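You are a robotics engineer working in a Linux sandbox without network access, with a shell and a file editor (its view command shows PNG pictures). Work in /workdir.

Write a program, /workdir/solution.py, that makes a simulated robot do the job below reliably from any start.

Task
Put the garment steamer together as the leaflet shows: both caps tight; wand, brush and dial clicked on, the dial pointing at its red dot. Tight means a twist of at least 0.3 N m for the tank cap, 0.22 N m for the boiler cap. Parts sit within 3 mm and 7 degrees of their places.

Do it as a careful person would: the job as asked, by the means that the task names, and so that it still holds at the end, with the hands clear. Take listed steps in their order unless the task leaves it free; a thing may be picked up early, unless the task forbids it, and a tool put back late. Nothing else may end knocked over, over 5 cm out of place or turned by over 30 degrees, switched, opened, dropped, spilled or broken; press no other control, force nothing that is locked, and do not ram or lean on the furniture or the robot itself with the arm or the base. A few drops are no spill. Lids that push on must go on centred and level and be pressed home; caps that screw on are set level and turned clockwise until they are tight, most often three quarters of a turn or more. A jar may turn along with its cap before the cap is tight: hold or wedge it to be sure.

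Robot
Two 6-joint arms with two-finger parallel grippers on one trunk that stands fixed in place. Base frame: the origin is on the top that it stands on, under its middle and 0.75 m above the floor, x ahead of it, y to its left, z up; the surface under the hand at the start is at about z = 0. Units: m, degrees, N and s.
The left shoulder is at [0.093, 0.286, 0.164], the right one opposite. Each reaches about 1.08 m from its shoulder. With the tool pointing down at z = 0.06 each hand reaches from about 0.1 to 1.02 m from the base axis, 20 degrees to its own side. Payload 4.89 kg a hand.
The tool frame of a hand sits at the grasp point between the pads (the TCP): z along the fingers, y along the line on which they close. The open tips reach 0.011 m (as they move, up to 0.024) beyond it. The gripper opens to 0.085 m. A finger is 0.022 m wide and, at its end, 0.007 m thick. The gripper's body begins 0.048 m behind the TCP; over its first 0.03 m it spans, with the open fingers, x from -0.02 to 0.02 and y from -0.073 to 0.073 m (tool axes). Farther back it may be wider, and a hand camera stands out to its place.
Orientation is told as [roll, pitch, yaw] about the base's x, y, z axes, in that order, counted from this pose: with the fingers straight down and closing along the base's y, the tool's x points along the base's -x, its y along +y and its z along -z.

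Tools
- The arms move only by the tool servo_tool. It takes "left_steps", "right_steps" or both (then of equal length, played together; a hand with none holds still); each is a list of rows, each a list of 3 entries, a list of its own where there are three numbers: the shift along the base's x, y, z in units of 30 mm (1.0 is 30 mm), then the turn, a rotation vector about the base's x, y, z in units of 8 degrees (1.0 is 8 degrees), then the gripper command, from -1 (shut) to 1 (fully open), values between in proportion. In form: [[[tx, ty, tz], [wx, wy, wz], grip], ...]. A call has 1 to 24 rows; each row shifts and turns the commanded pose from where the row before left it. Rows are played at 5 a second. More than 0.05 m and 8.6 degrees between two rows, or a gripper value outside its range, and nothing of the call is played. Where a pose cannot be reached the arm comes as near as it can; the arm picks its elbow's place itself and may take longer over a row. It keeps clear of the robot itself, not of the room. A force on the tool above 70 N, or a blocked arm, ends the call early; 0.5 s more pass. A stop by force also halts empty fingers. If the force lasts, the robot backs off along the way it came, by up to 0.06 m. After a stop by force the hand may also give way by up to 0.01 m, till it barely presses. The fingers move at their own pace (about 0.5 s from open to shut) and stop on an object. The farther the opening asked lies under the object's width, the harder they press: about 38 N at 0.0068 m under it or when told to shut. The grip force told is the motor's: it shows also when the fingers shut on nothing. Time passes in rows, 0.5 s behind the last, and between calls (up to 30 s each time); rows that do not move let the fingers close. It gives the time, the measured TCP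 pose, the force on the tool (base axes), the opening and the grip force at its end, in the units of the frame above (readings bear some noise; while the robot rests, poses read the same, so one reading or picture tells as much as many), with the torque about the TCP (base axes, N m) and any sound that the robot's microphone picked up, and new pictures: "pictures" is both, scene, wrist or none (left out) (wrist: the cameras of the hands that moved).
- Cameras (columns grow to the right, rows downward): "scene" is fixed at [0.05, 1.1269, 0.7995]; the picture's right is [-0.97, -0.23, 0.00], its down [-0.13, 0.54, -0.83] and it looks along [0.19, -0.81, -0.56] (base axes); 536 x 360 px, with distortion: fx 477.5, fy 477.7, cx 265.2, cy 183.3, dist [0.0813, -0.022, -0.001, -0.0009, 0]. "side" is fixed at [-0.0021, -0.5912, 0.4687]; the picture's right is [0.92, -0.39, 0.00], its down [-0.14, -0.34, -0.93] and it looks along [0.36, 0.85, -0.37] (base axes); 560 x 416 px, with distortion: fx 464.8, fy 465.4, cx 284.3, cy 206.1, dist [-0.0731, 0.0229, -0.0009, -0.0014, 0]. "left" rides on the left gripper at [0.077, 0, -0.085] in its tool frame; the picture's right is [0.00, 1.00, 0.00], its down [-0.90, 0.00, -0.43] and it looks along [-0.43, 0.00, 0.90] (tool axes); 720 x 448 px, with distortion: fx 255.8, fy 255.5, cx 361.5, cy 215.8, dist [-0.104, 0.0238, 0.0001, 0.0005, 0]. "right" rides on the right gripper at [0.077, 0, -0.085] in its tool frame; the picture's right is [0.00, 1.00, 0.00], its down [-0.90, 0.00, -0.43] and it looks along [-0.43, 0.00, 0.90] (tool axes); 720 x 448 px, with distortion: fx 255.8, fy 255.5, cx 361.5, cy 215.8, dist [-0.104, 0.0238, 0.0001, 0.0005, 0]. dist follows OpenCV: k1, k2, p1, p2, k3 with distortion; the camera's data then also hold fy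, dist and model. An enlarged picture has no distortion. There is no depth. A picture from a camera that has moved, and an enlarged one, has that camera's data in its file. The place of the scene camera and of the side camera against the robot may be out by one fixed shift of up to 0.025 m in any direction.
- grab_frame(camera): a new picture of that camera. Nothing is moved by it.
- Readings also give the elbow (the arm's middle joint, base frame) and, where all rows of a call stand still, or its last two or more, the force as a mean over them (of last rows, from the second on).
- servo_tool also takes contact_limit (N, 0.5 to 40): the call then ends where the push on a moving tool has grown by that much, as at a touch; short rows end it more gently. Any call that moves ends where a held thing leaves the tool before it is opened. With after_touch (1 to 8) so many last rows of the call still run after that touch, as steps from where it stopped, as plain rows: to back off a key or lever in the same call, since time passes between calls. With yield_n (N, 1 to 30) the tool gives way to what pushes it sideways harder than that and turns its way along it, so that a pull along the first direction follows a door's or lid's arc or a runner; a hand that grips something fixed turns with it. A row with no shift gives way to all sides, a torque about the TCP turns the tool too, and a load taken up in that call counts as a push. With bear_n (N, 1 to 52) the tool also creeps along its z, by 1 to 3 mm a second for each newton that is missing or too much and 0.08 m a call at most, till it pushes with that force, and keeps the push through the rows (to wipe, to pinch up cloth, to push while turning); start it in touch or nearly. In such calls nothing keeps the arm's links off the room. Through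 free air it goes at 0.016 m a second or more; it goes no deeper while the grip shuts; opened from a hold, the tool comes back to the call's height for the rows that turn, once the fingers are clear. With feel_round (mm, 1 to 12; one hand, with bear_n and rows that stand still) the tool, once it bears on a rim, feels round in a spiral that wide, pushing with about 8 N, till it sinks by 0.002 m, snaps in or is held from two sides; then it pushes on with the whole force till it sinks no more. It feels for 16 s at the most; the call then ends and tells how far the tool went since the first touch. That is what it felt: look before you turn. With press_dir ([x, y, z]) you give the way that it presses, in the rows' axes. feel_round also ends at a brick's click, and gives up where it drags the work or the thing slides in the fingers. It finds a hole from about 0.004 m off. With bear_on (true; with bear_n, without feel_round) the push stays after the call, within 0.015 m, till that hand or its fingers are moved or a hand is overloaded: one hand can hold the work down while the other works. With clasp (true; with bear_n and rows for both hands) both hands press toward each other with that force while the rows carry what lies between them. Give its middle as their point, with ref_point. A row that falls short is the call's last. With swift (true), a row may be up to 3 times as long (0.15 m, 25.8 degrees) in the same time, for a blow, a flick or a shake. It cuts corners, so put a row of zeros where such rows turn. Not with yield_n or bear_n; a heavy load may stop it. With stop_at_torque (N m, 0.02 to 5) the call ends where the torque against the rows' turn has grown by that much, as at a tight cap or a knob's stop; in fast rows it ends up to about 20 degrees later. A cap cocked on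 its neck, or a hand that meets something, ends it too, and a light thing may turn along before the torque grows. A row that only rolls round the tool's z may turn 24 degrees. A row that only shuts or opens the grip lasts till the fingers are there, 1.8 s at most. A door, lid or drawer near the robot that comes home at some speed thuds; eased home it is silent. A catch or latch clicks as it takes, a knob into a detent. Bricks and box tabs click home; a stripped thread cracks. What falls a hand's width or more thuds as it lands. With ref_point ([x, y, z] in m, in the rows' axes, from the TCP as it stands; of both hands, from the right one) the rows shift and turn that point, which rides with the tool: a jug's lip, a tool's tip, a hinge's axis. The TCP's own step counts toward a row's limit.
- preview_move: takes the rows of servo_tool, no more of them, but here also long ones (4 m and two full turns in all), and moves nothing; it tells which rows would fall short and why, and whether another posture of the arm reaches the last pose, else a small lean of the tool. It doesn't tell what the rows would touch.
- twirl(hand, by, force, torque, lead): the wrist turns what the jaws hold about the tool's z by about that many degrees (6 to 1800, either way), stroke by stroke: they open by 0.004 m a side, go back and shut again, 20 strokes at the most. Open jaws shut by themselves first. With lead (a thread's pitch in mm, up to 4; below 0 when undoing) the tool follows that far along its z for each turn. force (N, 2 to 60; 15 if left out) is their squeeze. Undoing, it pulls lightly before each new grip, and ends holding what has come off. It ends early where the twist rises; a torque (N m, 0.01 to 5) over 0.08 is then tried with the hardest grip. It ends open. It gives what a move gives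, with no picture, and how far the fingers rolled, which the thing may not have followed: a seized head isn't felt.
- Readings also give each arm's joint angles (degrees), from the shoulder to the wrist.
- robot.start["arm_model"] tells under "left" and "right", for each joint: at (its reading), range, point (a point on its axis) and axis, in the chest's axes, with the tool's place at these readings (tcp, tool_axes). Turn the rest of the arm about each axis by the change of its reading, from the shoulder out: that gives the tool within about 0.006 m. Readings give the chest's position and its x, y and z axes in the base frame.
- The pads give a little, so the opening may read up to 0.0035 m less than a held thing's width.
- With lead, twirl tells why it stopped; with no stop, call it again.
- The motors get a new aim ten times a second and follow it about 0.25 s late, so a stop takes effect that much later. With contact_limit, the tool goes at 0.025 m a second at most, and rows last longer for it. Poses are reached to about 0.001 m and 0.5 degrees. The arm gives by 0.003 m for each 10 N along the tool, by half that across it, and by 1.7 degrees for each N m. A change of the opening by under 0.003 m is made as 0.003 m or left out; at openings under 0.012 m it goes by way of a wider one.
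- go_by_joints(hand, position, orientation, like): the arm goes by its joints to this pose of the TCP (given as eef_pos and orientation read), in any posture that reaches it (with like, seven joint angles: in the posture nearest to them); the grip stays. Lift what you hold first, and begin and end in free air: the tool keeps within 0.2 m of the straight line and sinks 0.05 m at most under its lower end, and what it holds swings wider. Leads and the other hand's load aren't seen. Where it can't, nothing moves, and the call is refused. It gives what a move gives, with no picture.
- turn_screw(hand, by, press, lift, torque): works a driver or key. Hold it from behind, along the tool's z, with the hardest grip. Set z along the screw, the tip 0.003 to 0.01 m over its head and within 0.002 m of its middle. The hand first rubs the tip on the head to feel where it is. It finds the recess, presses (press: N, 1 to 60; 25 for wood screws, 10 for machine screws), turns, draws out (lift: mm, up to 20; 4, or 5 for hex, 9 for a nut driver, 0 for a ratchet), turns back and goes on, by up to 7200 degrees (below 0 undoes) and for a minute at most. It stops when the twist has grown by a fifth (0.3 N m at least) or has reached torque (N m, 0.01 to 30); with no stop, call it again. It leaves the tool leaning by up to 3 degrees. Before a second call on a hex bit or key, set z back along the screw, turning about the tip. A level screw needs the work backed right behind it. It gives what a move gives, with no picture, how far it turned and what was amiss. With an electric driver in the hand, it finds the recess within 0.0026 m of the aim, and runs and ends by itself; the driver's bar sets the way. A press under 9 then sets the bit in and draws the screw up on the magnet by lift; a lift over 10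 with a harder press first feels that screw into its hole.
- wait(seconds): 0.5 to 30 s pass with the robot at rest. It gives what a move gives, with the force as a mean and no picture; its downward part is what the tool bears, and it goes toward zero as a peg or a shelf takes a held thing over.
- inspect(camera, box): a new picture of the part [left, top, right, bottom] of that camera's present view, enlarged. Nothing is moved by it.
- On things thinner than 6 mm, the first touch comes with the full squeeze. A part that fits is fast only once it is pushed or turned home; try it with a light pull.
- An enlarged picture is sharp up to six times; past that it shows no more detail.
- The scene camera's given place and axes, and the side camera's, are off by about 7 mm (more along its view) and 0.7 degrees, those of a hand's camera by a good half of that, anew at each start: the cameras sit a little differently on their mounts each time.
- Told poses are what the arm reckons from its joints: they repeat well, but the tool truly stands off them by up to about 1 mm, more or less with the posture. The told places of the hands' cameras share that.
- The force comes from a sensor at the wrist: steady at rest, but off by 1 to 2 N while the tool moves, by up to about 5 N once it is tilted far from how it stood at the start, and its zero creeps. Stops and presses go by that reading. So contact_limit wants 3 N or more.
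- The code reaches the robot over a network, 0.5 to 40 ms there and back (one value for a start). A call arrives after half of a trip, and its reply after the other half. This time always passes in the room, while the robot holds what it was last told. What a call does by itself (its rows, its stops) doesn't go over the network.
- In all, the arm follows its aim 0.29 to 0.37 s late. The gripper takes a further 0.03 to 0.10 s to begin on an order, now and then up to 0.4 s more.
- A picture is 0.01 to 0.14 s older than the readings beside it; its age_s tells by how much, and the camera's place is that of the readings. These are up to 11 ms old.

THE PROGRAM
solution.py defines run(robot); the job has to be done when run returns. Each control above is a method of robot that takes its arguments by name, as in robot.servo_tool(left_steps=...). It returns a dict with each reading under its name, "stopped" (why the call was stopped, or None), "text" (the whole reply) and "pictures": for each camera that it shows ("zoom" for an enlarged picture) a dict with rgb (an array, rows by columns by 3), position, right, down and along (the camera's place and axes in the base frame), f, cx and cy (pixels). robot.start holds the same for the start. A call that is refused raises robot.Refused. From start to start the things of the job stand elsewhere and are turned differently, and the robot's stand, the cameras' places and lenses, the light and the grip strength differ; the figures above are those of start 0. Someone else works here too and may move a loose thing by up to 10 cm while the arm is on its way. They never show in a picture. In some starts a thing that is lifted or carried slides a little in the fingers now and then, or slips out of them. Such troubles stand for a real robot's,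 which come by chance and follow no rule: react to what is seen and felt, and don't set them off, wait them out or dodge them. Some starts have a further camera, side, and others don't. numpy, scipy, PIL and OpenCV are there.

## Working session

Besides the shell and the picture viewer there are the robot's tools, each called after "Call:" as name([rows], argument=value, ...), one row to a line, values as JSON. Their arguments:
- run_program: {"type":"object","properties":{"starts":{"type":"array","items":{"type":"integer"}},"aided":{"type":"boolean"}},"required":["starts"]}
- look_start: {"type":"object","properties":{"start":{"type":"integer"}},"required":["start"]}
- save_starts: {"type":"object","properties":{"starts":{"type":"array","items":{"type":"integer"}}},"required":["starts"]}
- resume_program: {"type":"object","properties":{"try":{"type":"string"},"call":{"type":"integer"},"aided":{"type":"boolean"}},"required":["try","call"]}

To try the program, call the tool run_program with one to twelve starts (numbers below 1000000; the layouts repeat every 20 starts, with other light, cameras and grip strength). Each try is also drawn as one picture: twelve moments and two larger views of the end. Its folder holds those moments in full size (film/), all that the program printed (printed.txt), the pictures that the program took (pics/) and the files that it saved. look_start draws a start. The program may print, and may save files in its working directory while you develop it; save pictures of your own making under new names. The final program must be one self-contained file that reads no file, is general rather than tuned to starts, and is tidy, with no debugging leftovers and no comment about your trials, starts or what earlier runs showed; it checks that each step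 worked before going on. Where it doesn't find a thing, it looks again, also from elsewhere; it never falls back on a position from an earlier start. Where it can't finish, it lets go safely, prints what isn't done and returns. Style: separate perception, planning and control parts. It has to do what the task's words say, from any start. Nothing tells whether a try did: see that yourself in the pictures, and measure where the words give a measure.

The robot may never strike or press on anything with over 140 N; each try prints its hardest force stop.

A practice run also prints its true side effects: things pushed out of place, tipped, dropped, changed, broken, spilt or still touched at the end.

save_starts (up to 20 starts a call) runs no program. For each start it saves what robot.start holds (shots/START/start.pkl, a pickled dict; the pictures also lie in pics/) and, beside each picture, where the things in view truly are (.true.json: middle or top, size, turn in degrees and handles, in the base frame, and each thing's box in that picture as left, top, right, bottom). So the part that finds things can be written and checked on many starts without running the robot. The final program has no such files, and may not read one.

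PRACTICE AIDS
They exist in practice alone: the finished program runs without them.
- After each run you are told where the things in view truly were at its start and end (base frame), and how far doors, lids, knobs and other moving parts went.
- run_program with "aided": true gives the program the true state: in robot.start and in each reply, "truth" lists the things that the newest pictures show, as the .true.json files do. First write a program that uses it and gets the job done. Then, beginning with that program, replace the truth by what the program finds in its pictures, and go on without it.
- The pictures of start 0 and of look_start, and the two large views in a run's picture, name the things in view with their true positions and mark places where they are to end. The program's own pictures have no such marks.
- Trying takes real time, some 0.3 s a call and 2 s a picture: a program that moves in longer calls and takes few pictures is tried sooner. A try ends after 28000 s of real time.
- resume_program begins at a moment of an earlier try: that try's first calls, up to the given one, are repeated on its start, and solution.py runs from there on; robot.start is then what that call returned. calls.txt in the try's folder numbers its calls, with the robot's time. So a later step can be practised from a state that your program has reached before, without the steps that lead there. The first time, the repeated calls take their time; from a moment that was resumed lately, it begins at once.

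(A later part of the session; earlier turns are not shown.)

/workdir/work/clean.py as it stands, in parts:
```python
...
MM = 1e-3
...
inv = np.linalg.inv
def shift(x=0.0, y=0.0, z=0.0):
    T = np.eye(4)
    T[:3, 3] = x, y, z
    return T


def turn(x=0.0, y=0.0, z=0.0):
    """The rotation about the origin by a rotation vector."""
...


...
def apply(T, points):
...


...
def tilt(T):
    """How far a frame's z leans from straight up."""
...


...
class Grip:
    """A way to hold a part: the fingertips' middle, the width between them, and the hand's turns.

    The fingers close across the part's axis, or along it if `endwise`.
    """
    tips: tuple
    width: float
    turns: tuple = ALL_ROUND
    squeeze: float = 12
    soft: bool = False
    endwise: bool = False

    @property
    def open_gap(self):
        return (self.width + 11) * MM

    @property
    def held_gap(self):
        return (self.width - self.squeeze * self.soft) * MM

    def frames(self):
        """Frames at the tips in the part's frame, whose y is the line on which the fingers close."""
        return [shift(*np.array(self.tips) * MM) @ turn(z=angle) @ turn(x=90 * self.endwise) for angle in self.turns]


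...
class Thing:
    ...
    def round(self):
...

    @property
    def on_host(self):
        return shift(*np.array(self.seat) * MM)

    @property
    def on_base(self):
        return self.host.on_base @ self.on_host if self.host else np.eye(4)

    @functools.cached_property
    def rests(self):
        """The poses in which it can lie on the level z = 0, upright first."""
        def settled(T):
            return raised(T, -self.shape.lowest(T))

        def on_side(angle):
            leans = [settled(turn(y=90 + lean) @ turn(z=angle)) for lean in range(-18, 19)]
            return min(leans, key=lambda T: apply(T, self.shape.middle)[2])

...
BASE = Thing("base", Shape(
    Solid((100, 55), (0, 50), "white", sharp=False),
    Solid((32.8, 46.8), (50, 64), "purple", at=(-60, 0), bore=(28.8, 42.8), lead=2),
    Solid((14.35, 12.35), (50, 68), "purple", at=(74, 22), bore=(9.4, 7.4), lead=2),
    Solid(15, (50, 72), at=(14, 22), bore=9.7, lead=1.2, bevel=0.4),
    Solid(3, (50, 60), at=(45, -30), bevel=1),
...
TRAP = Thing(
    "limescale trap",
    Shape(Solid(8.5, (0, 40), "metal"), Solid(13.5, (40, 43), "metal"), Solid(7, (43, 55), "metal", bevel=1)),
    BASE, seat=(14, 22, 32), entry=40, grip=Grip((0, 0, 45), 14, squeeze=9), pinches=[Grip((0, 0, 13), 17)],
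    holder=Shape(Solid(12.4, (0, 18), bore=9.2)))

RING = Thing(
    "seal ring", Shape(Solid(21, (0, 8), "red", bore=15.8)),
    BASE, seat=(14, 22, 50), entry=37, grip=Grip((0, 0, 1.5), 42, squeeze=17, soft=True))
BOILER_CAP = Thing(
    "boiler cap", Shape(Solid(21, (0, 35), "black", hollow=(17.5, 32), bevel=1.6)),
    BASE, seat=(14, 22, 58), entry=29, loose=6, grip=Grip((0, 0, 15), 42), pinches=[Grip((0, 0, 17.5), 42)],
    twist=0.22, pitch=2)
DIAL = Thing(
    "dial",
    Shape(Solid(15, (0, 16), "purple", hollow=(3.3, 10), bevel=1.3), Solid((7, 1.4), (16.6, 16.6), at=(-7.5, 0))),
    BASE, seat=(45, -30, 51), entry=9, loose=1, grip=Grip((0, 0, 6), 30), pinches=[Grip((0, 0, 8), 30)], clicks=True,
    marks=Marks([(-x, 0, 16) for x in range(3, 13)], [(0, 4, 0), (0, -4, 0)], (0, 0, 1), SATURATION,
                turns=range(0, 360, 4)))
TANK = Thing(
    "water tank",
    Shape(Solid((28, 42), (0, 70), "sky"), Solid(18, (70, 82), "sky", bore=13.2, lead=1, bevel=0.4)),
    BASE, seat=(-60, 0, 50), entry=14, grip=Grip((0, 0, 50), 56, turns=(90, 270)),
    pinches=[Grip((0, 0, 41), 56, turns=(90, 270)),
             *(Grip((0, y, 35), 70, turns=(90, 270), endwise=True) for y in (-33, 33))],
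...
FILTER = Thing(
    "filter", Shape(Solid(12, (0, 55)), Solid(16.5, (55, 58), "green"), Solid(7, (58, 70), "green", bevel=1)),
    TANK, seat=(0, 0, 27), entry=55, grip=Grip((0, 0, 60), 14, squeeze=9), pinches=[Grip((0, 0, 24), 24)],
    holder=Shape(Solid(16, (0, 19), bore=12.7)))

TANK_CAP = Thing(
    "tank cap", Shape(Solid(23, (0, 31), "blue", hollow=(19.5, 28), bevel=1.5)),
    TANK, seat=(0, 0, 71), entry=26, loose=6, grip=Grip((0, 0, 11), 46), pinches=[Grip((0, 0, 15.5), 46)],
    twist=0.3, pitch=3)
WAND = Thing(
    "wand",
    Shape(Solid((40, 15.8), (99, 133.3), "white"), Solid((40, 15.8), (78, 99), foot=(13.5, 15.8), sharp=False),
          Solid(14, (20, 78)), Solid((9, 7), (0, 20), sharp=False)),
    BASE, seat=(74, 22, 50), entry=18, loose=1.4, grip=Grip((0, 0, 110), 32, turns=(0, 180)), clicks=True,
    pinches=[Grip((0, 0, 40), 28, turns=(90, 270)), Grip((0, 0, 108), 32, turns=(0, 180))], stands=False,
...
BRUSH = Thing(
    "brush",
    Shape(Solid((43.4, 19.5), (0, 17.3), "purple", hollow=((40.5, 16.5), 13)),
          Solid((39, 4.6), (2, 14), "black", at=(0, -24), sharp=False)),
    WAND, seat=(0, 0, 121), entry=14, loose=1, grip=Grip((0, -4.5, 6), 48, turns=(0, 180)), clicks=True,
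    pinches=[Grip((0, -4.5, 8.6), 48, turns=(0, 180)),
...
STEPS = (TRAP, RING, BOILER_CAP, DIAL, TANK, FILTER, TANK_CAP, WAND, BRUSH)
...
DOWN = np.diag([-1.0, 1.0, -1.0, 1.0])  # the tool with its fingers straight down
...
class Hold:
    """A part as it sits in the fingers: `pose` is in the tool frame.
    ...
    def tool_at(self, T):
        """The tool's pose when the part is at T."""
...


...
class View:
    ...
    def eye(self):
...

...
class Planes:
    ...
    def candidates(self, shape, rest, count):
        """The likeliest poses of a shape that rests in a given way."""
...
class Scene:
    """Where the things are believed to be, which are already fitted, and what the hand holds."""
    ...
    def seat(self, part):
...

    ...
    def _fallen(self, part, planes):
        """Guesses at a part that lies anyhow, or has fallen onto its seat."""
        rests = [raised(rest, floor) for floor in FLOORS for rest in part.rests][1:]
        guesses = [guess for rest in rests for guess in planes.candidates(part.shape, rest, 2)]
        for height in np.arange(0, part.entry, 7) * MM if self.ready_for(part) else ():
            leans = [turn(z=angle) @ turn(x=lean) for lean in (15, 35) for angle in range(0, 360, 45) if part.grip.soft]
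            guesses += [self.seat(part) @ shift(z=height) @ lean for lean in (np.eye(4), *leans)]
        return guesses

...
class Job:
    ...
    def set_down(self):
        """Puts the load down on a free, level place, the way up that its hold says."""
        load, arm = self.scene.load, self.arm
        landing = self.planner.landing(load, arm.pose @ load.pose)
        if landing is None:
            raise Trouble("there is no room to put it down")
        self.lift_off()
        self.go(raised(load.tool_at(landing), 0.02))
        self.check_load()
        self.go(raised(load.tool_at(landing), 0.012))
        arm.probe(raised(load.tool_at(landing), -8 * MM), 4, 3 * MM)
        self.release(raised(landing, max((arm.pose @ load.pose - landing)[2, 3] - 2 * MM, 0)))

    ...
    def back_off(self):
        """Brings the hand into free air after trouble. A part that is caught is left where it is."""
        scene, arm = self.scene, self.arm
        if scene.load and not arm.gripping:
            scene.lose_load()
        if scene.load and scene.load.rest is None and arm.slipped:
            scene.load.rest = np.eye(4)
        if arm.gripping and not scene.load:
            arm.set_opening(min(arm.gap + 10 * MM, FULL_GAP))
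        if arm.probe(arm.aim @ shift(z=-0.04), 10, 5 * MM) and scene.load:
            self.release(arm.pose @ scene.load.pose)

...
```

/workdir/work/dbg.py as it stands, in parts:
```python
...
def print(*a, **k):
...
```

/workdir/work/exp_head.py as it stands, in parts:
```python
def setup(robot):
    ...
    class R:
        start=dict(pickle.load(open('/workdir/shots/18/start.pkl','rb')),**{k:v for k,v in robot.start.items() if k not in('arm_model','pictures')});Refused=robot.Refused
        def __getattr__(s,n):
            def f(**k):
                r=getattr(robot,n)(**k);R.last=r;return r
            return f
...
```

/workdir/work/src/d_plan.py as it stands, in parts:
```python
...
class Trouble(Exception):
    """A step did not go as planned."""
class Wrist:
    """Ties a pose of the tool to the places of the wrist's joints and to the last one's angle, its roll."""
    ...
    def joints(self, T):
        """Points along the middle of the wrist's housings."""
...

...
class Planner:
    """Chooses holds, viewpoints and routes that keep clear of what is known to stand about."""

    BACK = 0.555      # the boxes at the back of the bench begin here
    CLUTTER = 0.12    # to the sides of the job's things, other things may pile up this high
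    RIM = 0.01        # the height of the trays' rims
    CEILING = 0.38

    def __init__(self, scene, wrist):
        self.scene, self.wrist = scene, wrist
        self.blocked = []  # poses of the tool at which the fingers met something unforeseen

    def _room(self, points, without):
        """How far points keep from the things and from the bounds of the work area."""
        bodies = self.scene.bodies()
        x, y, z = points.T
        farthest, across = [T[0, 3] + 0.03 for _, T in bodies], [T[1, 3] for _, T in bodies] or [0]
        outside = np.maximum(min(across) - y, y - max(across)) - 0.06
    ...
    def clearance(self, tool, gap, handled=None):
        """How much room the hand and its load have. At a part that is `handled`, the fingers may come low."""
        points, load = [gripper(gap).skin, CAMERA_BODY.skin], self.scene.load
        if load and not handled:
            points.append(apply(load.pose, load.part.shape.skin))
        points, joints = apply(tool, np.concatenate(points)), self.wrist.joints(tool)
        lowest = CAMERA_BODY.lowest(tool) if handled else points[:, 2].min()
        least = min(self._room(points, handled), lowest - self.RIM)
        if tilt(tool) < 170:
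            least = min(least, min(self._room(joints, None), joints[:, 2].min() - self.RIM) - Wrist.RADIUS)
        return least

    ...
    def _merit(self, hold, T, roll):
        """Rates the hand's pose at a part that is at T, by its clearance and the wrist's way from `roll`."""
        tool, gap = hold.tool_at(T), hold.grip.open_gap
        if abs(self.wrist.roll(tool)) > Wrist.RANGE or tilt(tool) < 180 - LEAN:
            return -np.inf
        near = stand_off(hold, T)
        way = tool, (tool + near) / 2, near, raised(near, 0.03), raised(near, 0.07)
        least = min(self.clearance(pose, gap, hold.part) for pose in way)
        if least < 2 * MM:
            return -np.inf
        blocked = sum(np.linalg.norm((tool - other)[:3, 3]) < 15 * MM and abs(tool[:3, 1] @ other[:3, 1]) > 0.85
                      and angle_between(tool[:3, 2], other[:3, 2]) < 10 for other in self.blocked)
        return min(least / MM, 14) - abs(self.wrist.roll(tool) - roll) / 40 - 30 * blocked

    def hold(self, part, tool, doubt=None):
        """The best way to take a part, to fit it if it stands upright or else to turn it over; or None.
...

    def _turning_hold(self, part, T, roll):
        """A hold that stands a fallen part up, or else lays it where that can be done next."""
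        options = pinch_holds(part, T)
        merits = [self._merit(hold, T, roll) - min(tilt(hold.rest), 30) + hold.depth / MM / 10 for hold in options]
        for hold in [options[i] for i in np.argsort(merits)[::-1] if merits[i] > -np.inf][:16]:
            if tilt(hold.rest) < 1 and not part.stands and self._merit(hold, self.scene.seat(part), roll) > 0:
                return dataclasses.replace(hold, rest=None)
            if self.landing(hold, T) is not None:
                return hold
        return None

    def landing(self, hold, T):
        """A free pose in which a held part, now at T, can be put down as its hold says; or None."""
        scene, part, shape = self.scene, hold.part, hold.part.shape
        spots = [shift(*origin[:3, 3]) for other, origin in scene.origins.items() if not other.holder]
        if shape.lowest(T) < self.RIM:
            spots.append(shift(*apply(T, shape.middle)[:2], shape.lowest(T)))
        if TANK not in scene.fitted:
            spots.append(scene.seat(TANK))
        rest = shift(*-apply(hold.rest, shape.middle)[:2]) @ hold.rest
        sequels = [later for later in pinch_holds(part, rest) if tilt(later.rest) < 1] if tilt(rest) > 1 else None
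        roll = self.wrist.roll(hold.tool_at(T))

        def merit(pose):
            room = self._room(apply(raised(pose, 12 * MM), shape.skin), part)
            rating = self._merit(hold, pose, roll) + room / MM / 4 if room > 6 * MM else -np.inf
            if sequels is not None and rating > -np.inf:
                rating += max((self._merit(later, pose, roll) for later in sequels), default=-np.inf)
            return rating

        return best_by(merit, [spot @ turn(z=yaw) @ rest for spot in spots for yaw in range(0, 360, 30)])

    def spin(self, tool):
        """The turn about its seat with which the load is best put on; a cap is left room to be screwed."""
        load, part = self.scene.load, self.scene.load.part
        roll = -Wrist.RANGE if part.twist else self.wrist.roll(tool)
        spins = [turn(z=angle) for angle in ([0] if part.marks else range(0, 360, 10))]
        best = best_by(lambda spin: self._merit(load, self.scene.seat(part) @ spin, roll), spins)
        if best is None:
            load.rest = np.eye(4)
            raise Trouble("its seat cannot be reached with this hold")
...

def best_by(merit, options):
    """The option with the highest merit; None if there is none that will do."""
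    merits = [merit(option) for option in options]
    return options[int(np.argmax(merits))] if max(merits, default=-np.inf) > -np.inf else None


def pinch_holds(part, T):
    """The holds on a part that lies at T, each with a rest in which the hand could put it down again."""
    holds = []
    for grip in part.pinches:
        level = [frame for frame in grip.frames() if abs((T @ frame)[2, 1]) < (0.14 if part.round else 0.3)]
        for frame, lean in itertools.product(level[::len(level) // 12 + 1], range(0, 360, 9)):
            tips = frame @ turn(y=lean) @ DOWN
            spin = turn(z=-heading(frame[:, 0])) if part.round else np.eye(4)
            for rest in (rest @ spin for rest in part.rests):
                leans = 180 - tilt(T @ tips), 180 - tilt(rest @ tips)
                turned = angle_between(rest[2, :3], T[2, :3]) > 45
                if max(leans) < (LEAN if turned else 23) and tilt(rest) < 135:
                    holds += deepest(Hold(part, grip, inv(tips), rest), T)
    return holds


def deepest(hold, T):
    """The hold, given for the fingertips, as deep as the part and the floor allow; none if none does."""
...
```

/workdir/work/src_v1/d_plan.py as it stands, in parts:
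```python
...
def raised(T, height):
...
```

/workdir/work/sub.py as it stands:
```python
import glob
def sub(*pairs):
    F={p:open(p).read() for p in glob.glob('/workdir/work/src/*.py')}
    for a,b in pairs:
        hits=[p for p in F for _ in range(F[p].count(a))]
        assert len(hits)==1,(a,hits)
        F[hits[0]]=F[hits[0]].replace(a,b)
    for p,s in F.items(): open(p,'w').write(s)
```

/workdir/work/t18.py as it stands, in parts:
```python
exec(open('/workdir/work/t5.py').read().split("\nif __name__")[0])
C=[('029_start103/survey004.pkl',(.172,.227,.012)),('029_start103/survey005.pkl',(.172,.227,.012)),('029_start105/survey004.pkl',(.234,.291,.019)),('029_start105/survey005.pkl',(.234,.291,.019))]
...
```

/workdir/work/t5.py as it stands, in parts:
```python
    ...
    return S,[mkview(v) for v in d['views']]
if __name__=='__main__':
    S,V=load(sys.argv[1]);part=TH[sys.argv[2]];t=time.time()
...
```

```bash
cd /workdir/work; python3 - <<'EOF'
from sub import sub
s=open('src/d_plan.py').read()
a=s.index("    def _turning_hold(");b=s.index("def best_by(")
s=s[:a]+'''    def _turning_hold(self, part, T, roll):
        """A hold that sets a fallen part upright, or else lays it where that can be done next."""
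        holds = pinch_holds(part, T)
        merits = [self._merit(hold, T, roll) + 40 * hold.rights + hold.depth / MM / 2 for hold in holds]
        ranked = (holds[i] for i in np.argsort(merits)[::-1] if merits[i] > -np.inf)
        return next((hold for hold in ranked if self._leads_on(hold, T)), None)

    def _leads_on(self, hold, T):
        """Whether a part that is taken at T can be brought to where its hold says."""
        if hold.rest is None:
            return any(self._merit(hold, self.scene.seat(hold.part) @ spin, 0) > -np.inf for spin in hold.part.spins)
        return any(merit > -np.inf for merit, _ in self._landings(hold, T))

    def _spots(self, part, T):
        """Level places: where things stood, the bench away from the trays, and the tank's socket."""
        scene = self.scene
        on_trays = [scene.origins.get(other, scene.poses.get(other, T))[:2, 3] for other in STEPS]
        spots = [shift(*origin[:3, 3]) for other, origin in scene.origins.items() if not other.holder]
        spots += [shift(*xy) for xy in self.BENCH if np.linalg.norm(np.subtract(on_trays, xy), axis=1).min() > 0.09]
        return spots if TANK in scene.fitted or part is TANK else [*spots, scene.seat(TANK)]

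    def _landings(self, hold, T):
        """The free poses in which a held part could be put down as its hold says, each with its merit."""
        part, roll = hold.part, self.wrist.roll(hold.tool_at(T))
        rest = shift(*-apply(hold.rest, part.shape.middle)[:2]) @ hold.rest
        sequels = [later for later in ([] if hold.rights else pinch_holds(part, rest))
                   if later.rights and self._leads_on(later, T)]
        for spot, yaw in itertools.product(self._spots(part, T), range(0, 360, 30)):
            pose = spot @ turn(z=yaw) @ rest
            room = self._room(apply(raised(pose, 12 * MM), part.shape.skin), part)
            merit = self._merit(hold, pose, roll) + min(room / MM, 40) / 4 if room > 6 * MM else -np.inf
            if merit > -np.inf and not hold.rights:
                merit += max((self._merit(later, pose, roll) for later in sequels), default=-np.inf)
            yield merit, pose

    def landing(self, hold, T):
        """The best pose in which to put down a held part that is now at T."""
        merit, pose = max(self._landings(hold, T), key=lambda landing: landing[0], default=(-np.inf, None))
        if merit == -np.inf:
            raise Trouble("there is no room to put it down")
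        return pose

    def spin(self, tool):
        """The turn about its seat with which the load is best put on; a cap is left room to be screwed."""
        load, part = self.scene.load, self.scene.load.part
        roll = -Wrist.RANGE if part.twist else self.wrist.roll(tool)
        best = best_by(lambda spin: self._merit(load, self.scene.seat(part) @ spin, roll), part.spins)
        if best is None:
            load.rest = np.eye(4)
            raise Trouble("its seat cannot be reached with this hold")
        return best


'''+s[b:]
open('src/d_plan.py','w').write(s)
sub(("""    CEILING = 0.38
""","""    CEILING = 0.38
    TRUNK = 0.09      # the robot's own trunk ends here
    BENCH = tuple(itertools.product((0.2, 0.33, 0.45), (0.0, 0.1, 0.19)))  # places between the trays
"""),
("""            least = min(least, min(self._room(joints, None), joints[:, 2].min() - self.RIM) - Wrist.RADIUS)
""","""            room = min(self._room(joints, None), joints[:, 2].min() - self.RIM, joints[:, 0].min() - self.TRUNK)
            least = min(least, room - Wrist.RADIUS)
"""),
("""        way = tool, (tool + near) / 2, near, raised(near, 0.03), raised(near, 0.07)
        least = min(self.clearance(pose, gap, hold.part) for pose in way)
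        if least < 2 * MM:
            return -np.inf
""","""        least = np.inf
        for pose in tool, (tool + near) / 2, near, raised(near, 0.03), raised(near, 0.07):
            least = min(least, self.clearance(pose, gap, hold.part))
            if least < 2 * MM:
                return -np.inf
"""),
("""                    holds += deepest(Hold(part, grip, inv(tips), rest), T)
    return holds
""","""                    holds += deepest(Hold(part, grip, inv(tips), rest), T)
    return [dataclasses.replace(hold, rest=None) if hold.rights and not part.stands else hold for hold in holds]
"""),
("""    @property
    def depth(self):""","""    @property
    def rights(self):
        \"\"\"Whether the part is left upright.\"\"\"
        return self.rest is None or tilt(self.rest) < 1

    @property
    def depth(self):"""),
("""    @functools.cached_property
    def rests(self):""","""    @property
    def spins(self):
        \"\"\"The turns about its seat with which it may be put on.\"\"\"
        return [turn(z=angle) for angle in ([0] if self.marks else range(0, 360, 10))]

    @functools.cached_property
    def rests(self):"""),
("""squeeze=9), pinches=[Grip((0, 0, 13), 17)],
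""","""squeeze=9), stands=False,
    pinches=[Grip((0, 0, 54), 14), Grip((0, 0, 57), 14), Grip((0, 0, 10), 17), Grip((0, 0, 27), 17)],
"""),
("""squeeze=9), pinches=[Grip((0, 0, 24), 24)],
""","""squeeze=9), stands=False,
    pinches=[Grip((0, 0, 69), 14), Grip((0, 0, 72), 14), Grip((0, 0, 14), 24), Grip((0, 0, 42), 24)],
"""),
("""        if landing is None:
            raise Trouble("there is no room to put it down")
""",""),
("planes.candidates(part.shape, rest, 2)]","planes.candidates(part.shape, rest, 8)]"),
("if scene.load and scene.load.rest is None and arm.slipped:","if scene.load and scene.load.grip.soft and arm.slipped:"),
)
EOF
./build.sh; cat > t10.py <<'EOF'
import sys
sel=sys.argv[1:];sys.argv=sys.argv[:1]
exec(open('/workdir/work/t5.py').read().split("if __name__")[0])
import pickle
start=pickle.load(open('/workdir/shots/18/start.pkl','rb'))
W=Wrist(start,'right')
ORIG={TRAP:(245,328),RING:(219,-90),BOILER_CAP:(287,-90),DIAL:(211,282),TANK:(415,300),FILTER:(330,326),TANK_CAP:(285,280),WAND:(427,-90),BRUSH:(358,-90)}
def scene_for(part,rng):
    S=Scene();S.poses[BASE]=shift(rng.uniform(.2,.32),rng.uniform(.07,.13))@turn(z=rng.uniform(0,360))
    for p in STEPS:
        T=shift(ORIG[p][0]*MM,ORIG[p][1]*MM,4*MM)@turn(z=-90)
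        if STEPS.index(p)<=STEPS.index(part): S.origins[p]=T
        if STEPS.index(p)<STEPS.index(part): S.fitted.append(p);S.poses[p]=S.seat(p)
        else: S.poses[p]=T
    return S
def case(part,k,seed):
    rng=np.random.default_rng(seed);S=scene_for(part,rng);P=Planner(S,W);rest=part.rests[k]
    while True:
        T=shift(rng.uniform(.17,.48),rng.uniform(-.05,.25))@turn(z=rng.uniform(0,360))@shift(*-apply(rest,part.shape.middle)[:2])@rest
        if P._room(apply(raised(T,.012),part.shape.skin),part)>.004: break
    S.poses[part]=T;return S,P
for part in STEPS:
    if not part.pinches or (sel and part.name not in sel): continue
    for k,rest in enumerate(part.rests):
        if k==0 or (part.round and k>2) or (k==1 and not part.stands): continue
        out=[];t=time.time()
        for seed in range(8):
            S,P=case(part,k,seed);seq=''
            for i in range(4):
                h=P.hold(part,shift(.3,0,.2)@DOWN)
                if h is None: seq+='X';break
                if h.rest is None: seq+='f' if h.grip is part.grip else 'F%d'%(h.depth*1e3);break
                L=P.landing(h,S.poses[part]);seq+='u' if tilt(L)<1 else 's';S.poses[part]=L
            out.append(seq)
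        print(part.name,k,'up',rest[2,:3].round(2),out,'%.0fs'%(time.time()-t),flush=True)
EOF
(timeout 550 python3 t10.py "limescale trap" filter wand > a.txt &  timeout 550 python3 t10.py dial brush > b.txt; wait); cat a.txt b.txt
```

```text
1656 work/clean.py
limescale trap 2 up [-0.99  0.    0.12] ['sF7', 'F11', 'sF11', 'sF11', 'sF11', 'sF11', 'sF7', 'X'] 46s
filter 2 up [-1.    0.    0.09] ['sF11', 'F11', 'sF11', 'sF11', 'sF7', 'sF7', 'F11', 'X'] 44s
wand 2 up [-0.96  0.    0.29] ['sF46', 'sF46', 'sF58', 'F52', 'sF52', 'sF58', 'F59', 'X'] 21s
wand 3 up [-0.    1.    0.03] ['sF39', 'X', 'X', 'sF39', 'sF39', 'sF39', 'X', 'X'] 18s
wand 4 up [0.96 0.   0.29] ['sF42', 'sF52', 'sF59', 'F59', 'X', 'X', 'X', 'X'] 28s
wand 5 up [ 0.   -1.    0.03] ['sF39', 'sF39', 'X', 'X', 'sF39', 'sF34', 'F34', 'X'] 15s
dial 1 up [-0.  0. -1.] ['X', 'X', 'X', 'X', 'X', 'X', 'X', 'X'] 27s
dial 2 up [-1.  0.  0.] ['suf', 'uf', 'suf', 'X', 'X', 'suf', 'uf', 'X'] 12s
brush 1 up [-0.  0. -1.] ['X', 'X', 'X', 'X', 'X', 'X', 'X', 'X'] 5s
brush 2 up [-1.  0.  0.] ['suf', 'suf', 'suf', 'suf', 'suf', 'suf', 'suf', 'suf'] 40s
brush 3 up [-0.  1.  0.] ['X', 'X', 'X', 'suf', 'X', 'X', 'suf', 'X'] 130s
brush 4 up [1. 0. 0.] ['suf', 'suuu', 'suf', 'suf', 'suf', 'suf', 'suf', 'suf'] 47s
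brush 5 up [ 0. -1.  0.] ['X', 'X', 'X', 'X', 'X', 'X', 'suf', 'X'] 125s
```

```bash
cd /workdir; ls; ls work work/src; wc -l work/src/*; cat work/build.sh; cat work/bdrop.sh; ls runs | tail -20
```

```text
pics
runs
shots
solution.py
start0
work
work:
a.txt
b.txt
basefit.pk
bdrop.sh
build.sh
cal0.py
clean.py
dbg.py
dims.py
dims2.py
drop.py
e1.py
e10.py
e11.py
e2.py
e3.py
e4.py
e5.py
e6.py
e7.py
e8.py
e9.py
exp_head.py
geo.py
lay.py
lg.sh
lib0.py
lib1.py
m.png
m0.npy
m2.png
mock.py
mont.py
rect.py
src
src_v1
src_v2
src_v3
src_v4
sub.py
t1.py
t10.py
t11.py
t12.py
t13.py
t14.py
t15.py
t16.py
t17.py
t18.py
t2.py
t3.py
t4.py
t5.py
t6.py
t7.py
t8.py
t9.py

work/src:
a_model.py
b_product.py
c_percept.py
c_scene.py
c_search.py
d_plan.py
e_control.py
f_job.py
  203 work/src/a_model.py
  243 work/src/b_product.py
  179 work/src/c_percept.py
  174 work/src/c_scene.py
  136 work/src/c_search.py
  265 work/src/d_plan.py
  113 work/src/e_control.py
  343 work/src/f_job.py
 1656 total
#!/bin/bash
cd /workdir/work/src
cat a_model.py b_product.py c_percept.py c_search.py c_scene.py d_plan.py e_control.py f_job.py > ../clean.py
if [ "$1" = clean ]; then cp ../clean.py /workdir/solution.py; else cat ../clean.py ../dbg.py > /workdir/solution.py; fi
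cd /workdir; python3 -m py_compile solution.py && wc -l work/clean.py; rm -rf __pycache__
#!/bin/bash
# bdrop.sh "list of names" n      or   bdrop.sh resume RUN CALL [nsteps]
cd /workdir/work; ./build.sh
cat drop.py >> ../solution.py
if [ "$1" = resume ]; then echo "NSTEPS=${4:-1}
def run(robot): _resume(robot,'/workdir/runs/$2/state_$3.pkl')" >> ../solution.py; else echo "DROPS=$1; NDROPS=$2" >> ../solution.py; fi
026_start72
026_start73
026_start74
026_start75
026_start76
026_start77
026_start79
026_start80
026_start81
026_start82
026_start83
026_start84
027_start38
028_start38
029_start101
029_start102
029_start103
029_start104
029_start105
029_start106
```

```bash
cd /workdir/work/src; cat a_model.py b_product.py
```

```text
"""Puts the garment steamer together in the order of its leaflet.

The right arm does the work and sees with its hand camera; the left arm is swung out of the way.
Sections: geometry, the product, perception, planning, control, the job.
Lengths are in metres and angles in degrees; the sizes of parts are written in millimetres.
"""
import collections
import contextlib
import copy
import dataclasses
import functools
import itertools
import math

import cv2
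import numpy as np
from scipy.ndimage import gaussian_filter, maximum_filter
from scipy.spatial.transform import Rotation

# ------------------------------------------------------------------------------------------------
# Geometry
# ------------------------------------------------------------------------------------------------

MM = 1e-3
UP = np.array([0.0, 0.0, 1.0])
inv = np.linalg.inv


def shift(x=0.0, y=0.0, z=0.0):
    T = np.eye(4)
    T[:3, 3] = x, y, z
    return T


def turn(x=0.0, y=0.0, z=0.0):
    """The rotation about the origin by a rotation vector."""
    T = np.eye(4)
    T[:3, :3] = Rotation.from_rotvec([x, y, z], degrees=True).as_matrix()
    return T


def raised(T, height):
    return shift(z=height) @ T


def apply(T, points):
    return points @ T[:3, :3].T + T[:3, 3]


def unit(v):
    return v / np.maximum(np.linalg.norm(v, axis=-1, keepdims=True), 1e-12)


def heading(v):
    return math.degrees(math.atan2(v[1], v[0]))


def wrap(angle):
    return (angle + 180) % 360 - 180


def angle_between(a, b):
    return math.degrees(math.acos(np.clip(unit(a) @ unit(b), -1, 1)))


def tilt(T):
    """How far a frame's z leans from straight up."""
    return angle_between(T[:3, 2], UP)


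def levelled(T, pivot):
    """The pose set upright about a point of its own frame."""
    return shift(*apply(T, pivot)) @ turn(z=heading(T[:, 0])) @ shift(*-pivot)


def rotation_vector(T):
    return Rotation.from_matrix(T[:3, :3]).as_rotvec(degrees=True)


class Solid:
    """An upright block: round if `half` is a radius, rectangular if it is two half sizes.

    `foot` is its half size at the bottom if it tapers, `bore` that of a hole from the top, and
    `hollow` the half size and depth of one from below. `bevel` and `lead` are the chamfers of the top's
    outer and inner edge. A block that is not `sharp` hides and obstructs, but has no edges to measure.
    """

    def __init__(self, half, z, colour=None, at=(0, 0), foot=None, bore=None, hollow=None, bevel=0.0, lead=0.0,
                 sharp=True):
        self.half = np.atleast_1d(half) * MM
        self.foot = self.half if foot is None else np.atleast_1d(foot) * MM
        self.bore = None if bore is None else np.atleast_1d(bore) * MM
        self.hollow = None if hollow is None else (np.atleast_1d(hollow[0]) * MM, hollow[1] * MM)
        self.round = len(self.half) == 1
        self.low, self.high = z[0] * MM, z[1] * MM
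        self.at = np.array(at) * MM
        self.bevel, self.lead = bevel * MM, lead * MM
        self.colour, self.sharp = colour, sharp

    def moved(self, offset):
        solid = copy.copy(self)
        solid.at, solid.low, solid.high = self.at + offset[:2], self.low + offset[2], self.high + offset[2]
        return solid

    def _half_at(self, z):
        if self.foot is self.half:
            return self.half
        share = np.clip((np.asarray(z) - self.low) / (self.high - self.low), 0, 1)
        return self.foot + share[..., None] * (self.half - self.foot)

    def _beyond(self, xy, half):
        if self.round:
            return np.hypot(xy[..., 0], xy[..., 1]) - half[..., 0]
        return np.maximum(np.abs(xy[..., 0]) - half[..., 0], np.abs(xy[..., 1]) - half[..., 1])

    def distance(self, points):
        """How far the points lie outside the block at least; negative inside."""
        xy, z = points[..., :2] - self.at, points[..., 2]
        wall = self._beyond(xy, self._half_at(z)) + np.clip(z - self.high + self.bevel, 0, self.bevel)
        outside = np.maximum(wall, np.maximum(self.low - z, z - self.high))
        if self.bore is not None:
            chamfer = np.clip(z - self.high + self.lead, 0, self.lead)
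            outside = np.maximum(outside, chamfer - self._beyond(xy, self.bore))
        if self.hollow:
            outside = np.maximum(outside, np.minimum(-self._beyond(xy, self.hollow[0]), self.low + self.hollow[1] - z))
        return outside

    def _loop(self, half, z, spacing, extent=1.0):
        """Points and tangents along a level outline; `extent` under 1 leaves out the corners."""
        if self.round:
            count = int(np.clip(2 * np.pi * half[0] / spacing, 12, 72))
            a = np.arange(count) * 2 * np.pi / count
            xy, along = half * np.c_[np.cos(a), np.sin(a)], np.c_[-np.sin(a), np.cos(a)]
        else:
            sx, sy = (np.linspace(-extent, extent, int(np.clip(2 * h / spacing + 1.5, 3, 20))) for h in half)
            xy = half * np.concatenate([np.c_[sx, 0 * sx + side] for side in (-1, 1)]
                                       + [np.c_[0 * sy + side, sy] for side in (-1, 1)])
            along = np.repeat(np.eye(2), [2 * len(sx), 2 * len(sy)], axis=0)
        return np.c_[self.at + xy, np.full(len(xy), z)], np.c_[along, np.zeros(len(xy))]

    def edges(self, eye, spacing):
        """Points and tangents of the creases, and of the outline as seen from `eye`."""
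        loops = [(self.half, self.high - self.bevel)]
        if self.high > self.low:
            loops.append((self.foot, self.low))
        if self.bevel:
            loops.append((self.half - self.bevel, self.high))
        if self.bore is not None:
            loops += [(self.bore, self.high - self.lead), (self.bore, self.low)]
        if self.lead:
            loops.append((self.bore + self.lead, self.high))
        if self.hollow:
            loops += [(self.hollow[0], self.low), (self.hollow[0], self.low + self.hollow[1])]
        lines = [self._loop(half, z, spacing, 0.85) for half, z in loops]
        if self.round:
            towards = eye[:2] - self.at
            middle = math.atan2(towards[1], towards[0])
            aside = math.acos(min(1.0, self.half[0] / max(np.hypot(*towards), 1e-6)))
            corners = [(math.cos(middle + s * aside), math.sin(middle + s * aside)) for s in (-1, 1)]
        else:
            corners = itertools.product((-1, 1), repeat=2)
        share = np.linspace(0.12, 0.88, min(int((self.high - self.low) / spacing), 16))[:, None]
        for corner in corners:
            bottom = np.r_[self.at + self.foot * corner, self.low]
            top = np.r_[self.at + self.half * corner, self.high]
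            lines.append((bottom + share * (top - bottom), np.tile(unit(top - bottom), (len(share), 1))))
        return lines

    def skin(self, spacing):
        """Points spread over the walls and both ends."""
        heights = np.linspace(self.low, self.high - self.bevel, int((self.high - self.low) / spacing) + 2)
        loops = [(self._half_at(z), z) for z in heights]
        for half, z in ((self.foot, self.low), (self.half, self.high)):
            core = np.zeros_like(half) if self.bore is None else self.bore + self.lead
            count = max(int((half - core).min() / spacing), 1)
            loops += [(core + (half - core) * (k + 0.5) / count, z) for k in range(count)]
        return np.concatenate([self._loop(half, z, spacing)[0] for half, z in loops])


class Shape:
    """Blocks that form one rigid body, whose real edges lie within `tolerance` of theirs."""

    def __init__(self, *solids, spacing=4 * MM, tolerance=0.35 * MM):
        self.solids, self.tolerance = solids, tolerance
        skins = [solid.skin(spacing) for solid in solids]
        self.skin = np.concatenate(skins)
        self.paint = np.concatenate([[solid.colour or ""] * len(s) for solid, s in zip(solids, skins)])
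        self.low, self.high = self.skin.min(0), self.skin.max(0)
        self.middle = (self.low + self.high) / 2

    def box(self, T, margin):
        """The corners of a box round the body at pose T."""
        return apply(T, np.array(list(itertools.product(*zip(self.low - margin, self.high + margin)))))

    def lowest(self, T):
        return apply(T, self.skin)[:, 2].min()

    def distance(self, points):
        return np.min([solid.distance(points) for solid in self.solids], axis=0)

    def edges(self, eye, spacing=2 * MM):
        lines = [line for solid in self.solids if solid.sharp for line in solid.edges(eye, spacing)]
        return np.concatenate([p for p, _ in lines]), np.concatenate([t for _, t in lines])


# ------------------------------------------------------------------------------------------------
# The product and the hand
# ------------------------------------------------------------------------------------------------

# Middle hue, half width of the hue and least saturation of each colour.
HUES = {"purple": (276, 30, 0.18), "blue": (216, 12, 0.45), "sky": (198, 12, 0.3),
        "green": (128, 25, 0.35), "red": (10, 14, 0.5)}
SATURATION, BRIGHTNESS = 1, 2
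ALL_ROUND = range(0, 360, 15)


@dataclasses.dataclass
class Marks:
    """Spots that tell a thing's front from the `turns` at which it otherwise looks the same.

    They are lower in one channel than the places `beside` them, and face along `normal`.
    """
    spots: list
    beside: list
    normal: tuple
    channel: int
    turns: tuple = (0, 180)


@dataclasses.dataclass
class Grip:
    """A way to hold a part: the fingertips' middle, the width between them, and the hand's turns.

    The fingers close across the part's axis, or along it if `endwise`.
    """
    tips: tuple
    width: float
    turns: tuple = ALL_ROUND
    squeeze: float = 12
    soft: bool = False
    endwise: bool = False

    @property
    def open_gap(self):
        return (self.width + 11) * MM

    @property
    def held_gap(self):
        return (self.width - self.squeeze * self.soft) * MM

    def frames(self):
        """Frames at the tips in the part's frame, whose y is the line on which the fingers close."""
        return [shift(*np.array(self.tips) * MM) @ turn(z=angle) @ turn(x=90 * self.endwise) for angle in self.turns]


@dataclasses.dataclass(eq=False)
class Thing:
    """A part, and how it goes onto its host.

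    It ends at `seat` in the host's frame. It first meets the host `entry` above that, and rests
    `loose` above it until it is clicked on or screwed to `twist` (N m) on a thread of `pitch`.
    It is fitted by its `grip`, from above; by its `pinches` it is turned over if it has fallen.
    It begins in a `holder` if it has one, and `stands` if it is steady without one.
    """
    name: str
    shape: Shape
    host: "Thing" = None
    seat: tuple = (0, 0, 0)
    entry: float = 0
    loose: float = 0
    grip: Grip = None
    pinches: tuple = ()
    marks: Marks = None
    holder: Shape = None
    stands: bool = True
    clicks: bool = False
    twist: float = 0
    pitch: float = 0

    @property
    def round(self):
        return self.shape.solids[0].round

    @property
    def on_host(self):
        return shift(*np.array(self.seat) * MM)

    @property
    def on_base(self):
        return self.host.on_base @ self.on_host if self.host else np.eye(4)

    @property
    def spins(self):
        """The turns about its seat with which it may be put on."""
        return [turn(z=angle) for angle in ([0] if self.marks else range(0, 360, 10))]

    def rests(self):
        """The poses in which it can lie on the level z = 0, upright first."""
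        def settled(T):
            return raised(T, -self.shape.lowest(T))

        def on_side(angle):
            leans = [settled(turn(y=90 + lean) @ turn(z=angle)) for lean in range(-18, 19)]
            return min(leans, key=lambda T: apply(T, self.shape.middle)[2])

        fallen = [settled(turn(y=180)), *map(on_side, range(0, 360, 180 if self.round else 90))]
        return [np.eye(4), *fallen] if self.pinches else [np.eye(4)]


def dot(radius, angle, colour=None):
    a = math.radians(angle)
    return Solid(radius, (50.15, 50.15), colour, at=(45 + 20.5 * math.cos(a), -30 + 20.5 * math.sin(a)))


BASE = Thing("base", Shape(
    Solid((100, 55), (0, 50), "white", sharp=False),
    Solid((32.8, 46.8), (50, 64), "purple", at=(-60, 0), bore=(28.8, 42.8), lead=2),
    Solid((14.35, 12.35), (50, 68), "purple", at=(74, 22), bore=(9.4, 7.4), lead=2),
    Solid(15, (50, 72), at=(14, 22), bore=9.7, lead=1.2, bevel=0.4),
    Solid(3, (50, 60), at=(45, -30), bevel=1),
    dot(2.7, 180), dot(0.95, 135), dot(1.4, 90), dot(1.9, 45)))

TRAP = Thing(
    "limescale trap",
    Shape(Solid(8.5, (0, 40), "metal"), Solid(13.5, (40, 43), "metal"), Solid(7, (43, 55), "metal", bevel=1)),
    BASE, seat=(14, 22, 32), entry=40, grip=Grip((0, 0, 45), 14, squeeze=9), stands=False,
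    pinches=[Grip((0, 0, 54), 14), Grip((0, 0, 57), 14), Grip((0, 0, 10), 17), Grip((0, 0, 27), 17)],
    holder=Shape(Solid(12.4, (0, 18), bore=9.2)))

RING = Thing(
    "seal ring", Shape(Solid(21, (0, 8), "red", bore=15.8)),
    BASE, seat=(14, 22, 50), entry=37, grip=Grip((0, 0, 1.5), 42, squeeze=17, soft=True))

BOILER_CAP = Thing(
    "boiler cap", Shape(Solid(21, (0, 35), "black", hollow=(17.5, 32), bevel=1.6)),
    BASE, seat=(14, 22, 58), entry=29, loose=6, grip=Grip((0, 0, 15), 42), pinches=[Grip((0, 0, 17.5), 42)],
    twist=0.22, pitch=2)

DIAL = Thing(
    "dial",
    Shape(Solid(15, (0, 16), "purple", hollow=(3.3, 10), bevel=1.3), Solid((7, 1.4), (16.6, 16.6), at=(-7.5, 0))),
    BASE, seat=(45, -30, 51), entry=9, loose=1, grip=Grip((0, 0, 6), 30), pinches=[Grip((0, 0, 8), 30)], clicks=True,
    marks=Marks([(-x, 0, 16) for x in range(3, 13)], [(0, 4, 0), (0, -4, 0)], (0, 0, 1), SATURATION,
                turns=range(0, 360, 4)))

TANK = Thing(
    "water tank",
    Shape(Solid((28, 42), (0, 70), "sky"), Solid(18, (70, 82), "sky", bore=13.2, lead=1, bevel=0.4)),
    BASE, seat=(-60, 0, 50), entry=14, grip=Grip((0, 0, 50), 56, turns=(90, 270)),
    pinches=[Grip((0, 0, 41), 56, turns=(90, 270)),
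             *(Grip((0, y, 35), 70, turns=(90, 270), endwise=True) for y in (-33, 33))],
    marks=Marks([(x, -42, z) for x in range(-6, 7) for z in (27.8, 41, 54.3)], [(0, 0, 4), (0, 0, -4)],
                (0, -1, 0), SATURATION))

FILTER = Thing(
    "filter", Shape(Solid(12, (0, 55)), Solid(16.5, (55, 58), "green"), Solid(7, (58, 70), "green", bevel=1)),
    TANK, seat=(0, 0, 27), entry=55, grip=Grip((0, 0, 60), 14, squeeze=9), stands=False,
    pinches=[Grip((0, 0, 69), 14), Grip((0, 0, 72), 14), Grip((0, 0, 14), 24), Grip((0, 0, 42), 24)],
    holder=Shape(Solid(16, (0, 19), bore=12.7)))

TANK_CAP = Thing(
    "tank cap", Shape(Solid(23, (0, 31), "blue", hollow=(19.5, 28), bevel=1.5)),
    TANK, seat=(0, 0, 71), entry=26, loose=6, grip=Grip((0, 0, 11), 46), pinches=[Grip((0, 0, 15.5), 46)],
    twist=0.3, pitch=3)

WAND = Thing(
    "wand",
    Shape(Solid((40, 15.8), (99, 133.3), "white"), Solid((40, 15.8), (78, 99), foot=(13.5, 15.8), sharp=False),
          Solid(14, (20, 78)), Solid((9, 7), (0, 20), sharp=False)),
    BASE, seat=(74, 22, 50), entry=18, loose=1.4, grip=Grip((0, 0, 110), 32, turns=(0, 180)), clicks=True,
    pinches=[Grip((0, 0, 40), 28, turns=(90, 270)), Grip((0, 0, 108), 32, turns=(0, 180))], stands=False,
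    marks=Marks([(x, -16.5, 107.5) for x in range(-25, 26, 10)] + [(x, -16.5, 95.5) for x in (-10, 0, 10)],
                [(5, 0, 0), (-5, 0, 0)], (0, -1, 0), BRIGHTNESS),
    holder=Shape(Solid((14, 12), (0, 17), bore=(9.6, 7.6))))

BRUSH = Thing(
    "brush",
    Shape(Solid((43.4, 19.5), (0, 17.3), "purple", hollow=((40.5, 16.5), 13)),
          Solid((39, 4.6), (2, 14), "black", at=(0, -24), sharp=False)),
    WAND, seat=(0, 0, 121), entry=14, loose=1, grip=Grip((0, -4.5, 6), 48, turns=(0, 180)), clicks=True,
    pinches=[Grip((0, -4.5, 8.6), 48, turns=(0, 180)),
             *(Grip((x, 0, 8.6), 17.3, turns=(0, 180), endwise=True) for x in (-34, 34))],
    marks=Marks([(x, -25, 13) for x in range(-34, 35, 2)], [(0, 20, 5)], (0, 0, 1), BRIGHTNESS))

STEPS = (TRAP, RING, BOILER_CAP, DIAL, TANK, FILTER, TANK_CAP, WAND, BRUSH)


@functools.lru_cache(None)
def assembly(count):
    """The shape of the base with the first parts fitted to it."""
    solids = [solid.moved(thing.on_base[:3, 3]) for thing in (BASE, *STEPS[:count]) for solid in thing.shape.solids]
    return Shape(*solids, tolerance=(0.7 if count else 0.35) * MM)


FULL_GAP = 85 * MM
DOWN = np.diag([-1.0, 1.0, -1.0, 1.0])  # the tool with its fingers straight down
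CAMERA_AT = np.array([77, 0, -85]) * MM
CAMERA_BODY = Shape(Solid((30, 22), (-130, -76), at=(80, 0)), spacing=8 * MM)


def tip_reach(gap):
    """How far the fingertips stand beyond the TCP; their links swing on an arc."""
    return math.sqrt(0.0575 ** 2 - (gap / 2 - 0.0055) ** 2) - 0.033


@functools.lru_cache(None)
def gripper_shape(gap_mm):
    half, tip = gap_mm / 2, tip_reach(gap_mm * MM) / MM
    finger = [(11.3, 0, 7.6, tip - 38, tip), (12, 7, 14, tip - 38, tip - 8), (14, 7, 24, tip - 45, tip - 24),
              (20, 2, 32, -95, tip - 38)]
    blocks = [Solid((x, (outer - inner) / 2), (back, front), at=(0, side * (half + (inner + outer) / 2)))
              for x, inner, outer, back, front in finger for side in (-1, 1)]
    return Shape(*blocks, Solid((20, 25), (-80, -48)), Solid(42, (-200, -78)), spacing=6 * MM)


def gripper(gap):
    """The gripper's shape in the tool frame at an opening."""
    return gripper_shape(round(gap / MM))


@dataclasses.dataclass
class Hold:
    """A part as it sits in the fingers: `pose` is in the tool frame.

    If it is not to be fitted from this hold, `rest` is the pose in which it is to be put down.
    """
    part: Thing
    grip: Grip
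    pose: np.ndarray
    rest: np.ndarray = None

    @property
    def rights(self):
        """Whether the part is left upright."""
        return self.rest is None or tilt(self.rest) < 1

    @property
    def depth(self):
        """How far the fingertips reach past the part's near end."""
        skin = apply(self.pose, self.part.shape.skin)
        return tip_reach(self.grip.held_gap) - skin[np.abs(skin[:, 0]) < 14 * MM, 2].min()

    def tool_at(self, T):
        """The tool's pose when the part is at T."""
        return T @ inv(self.pose)
```

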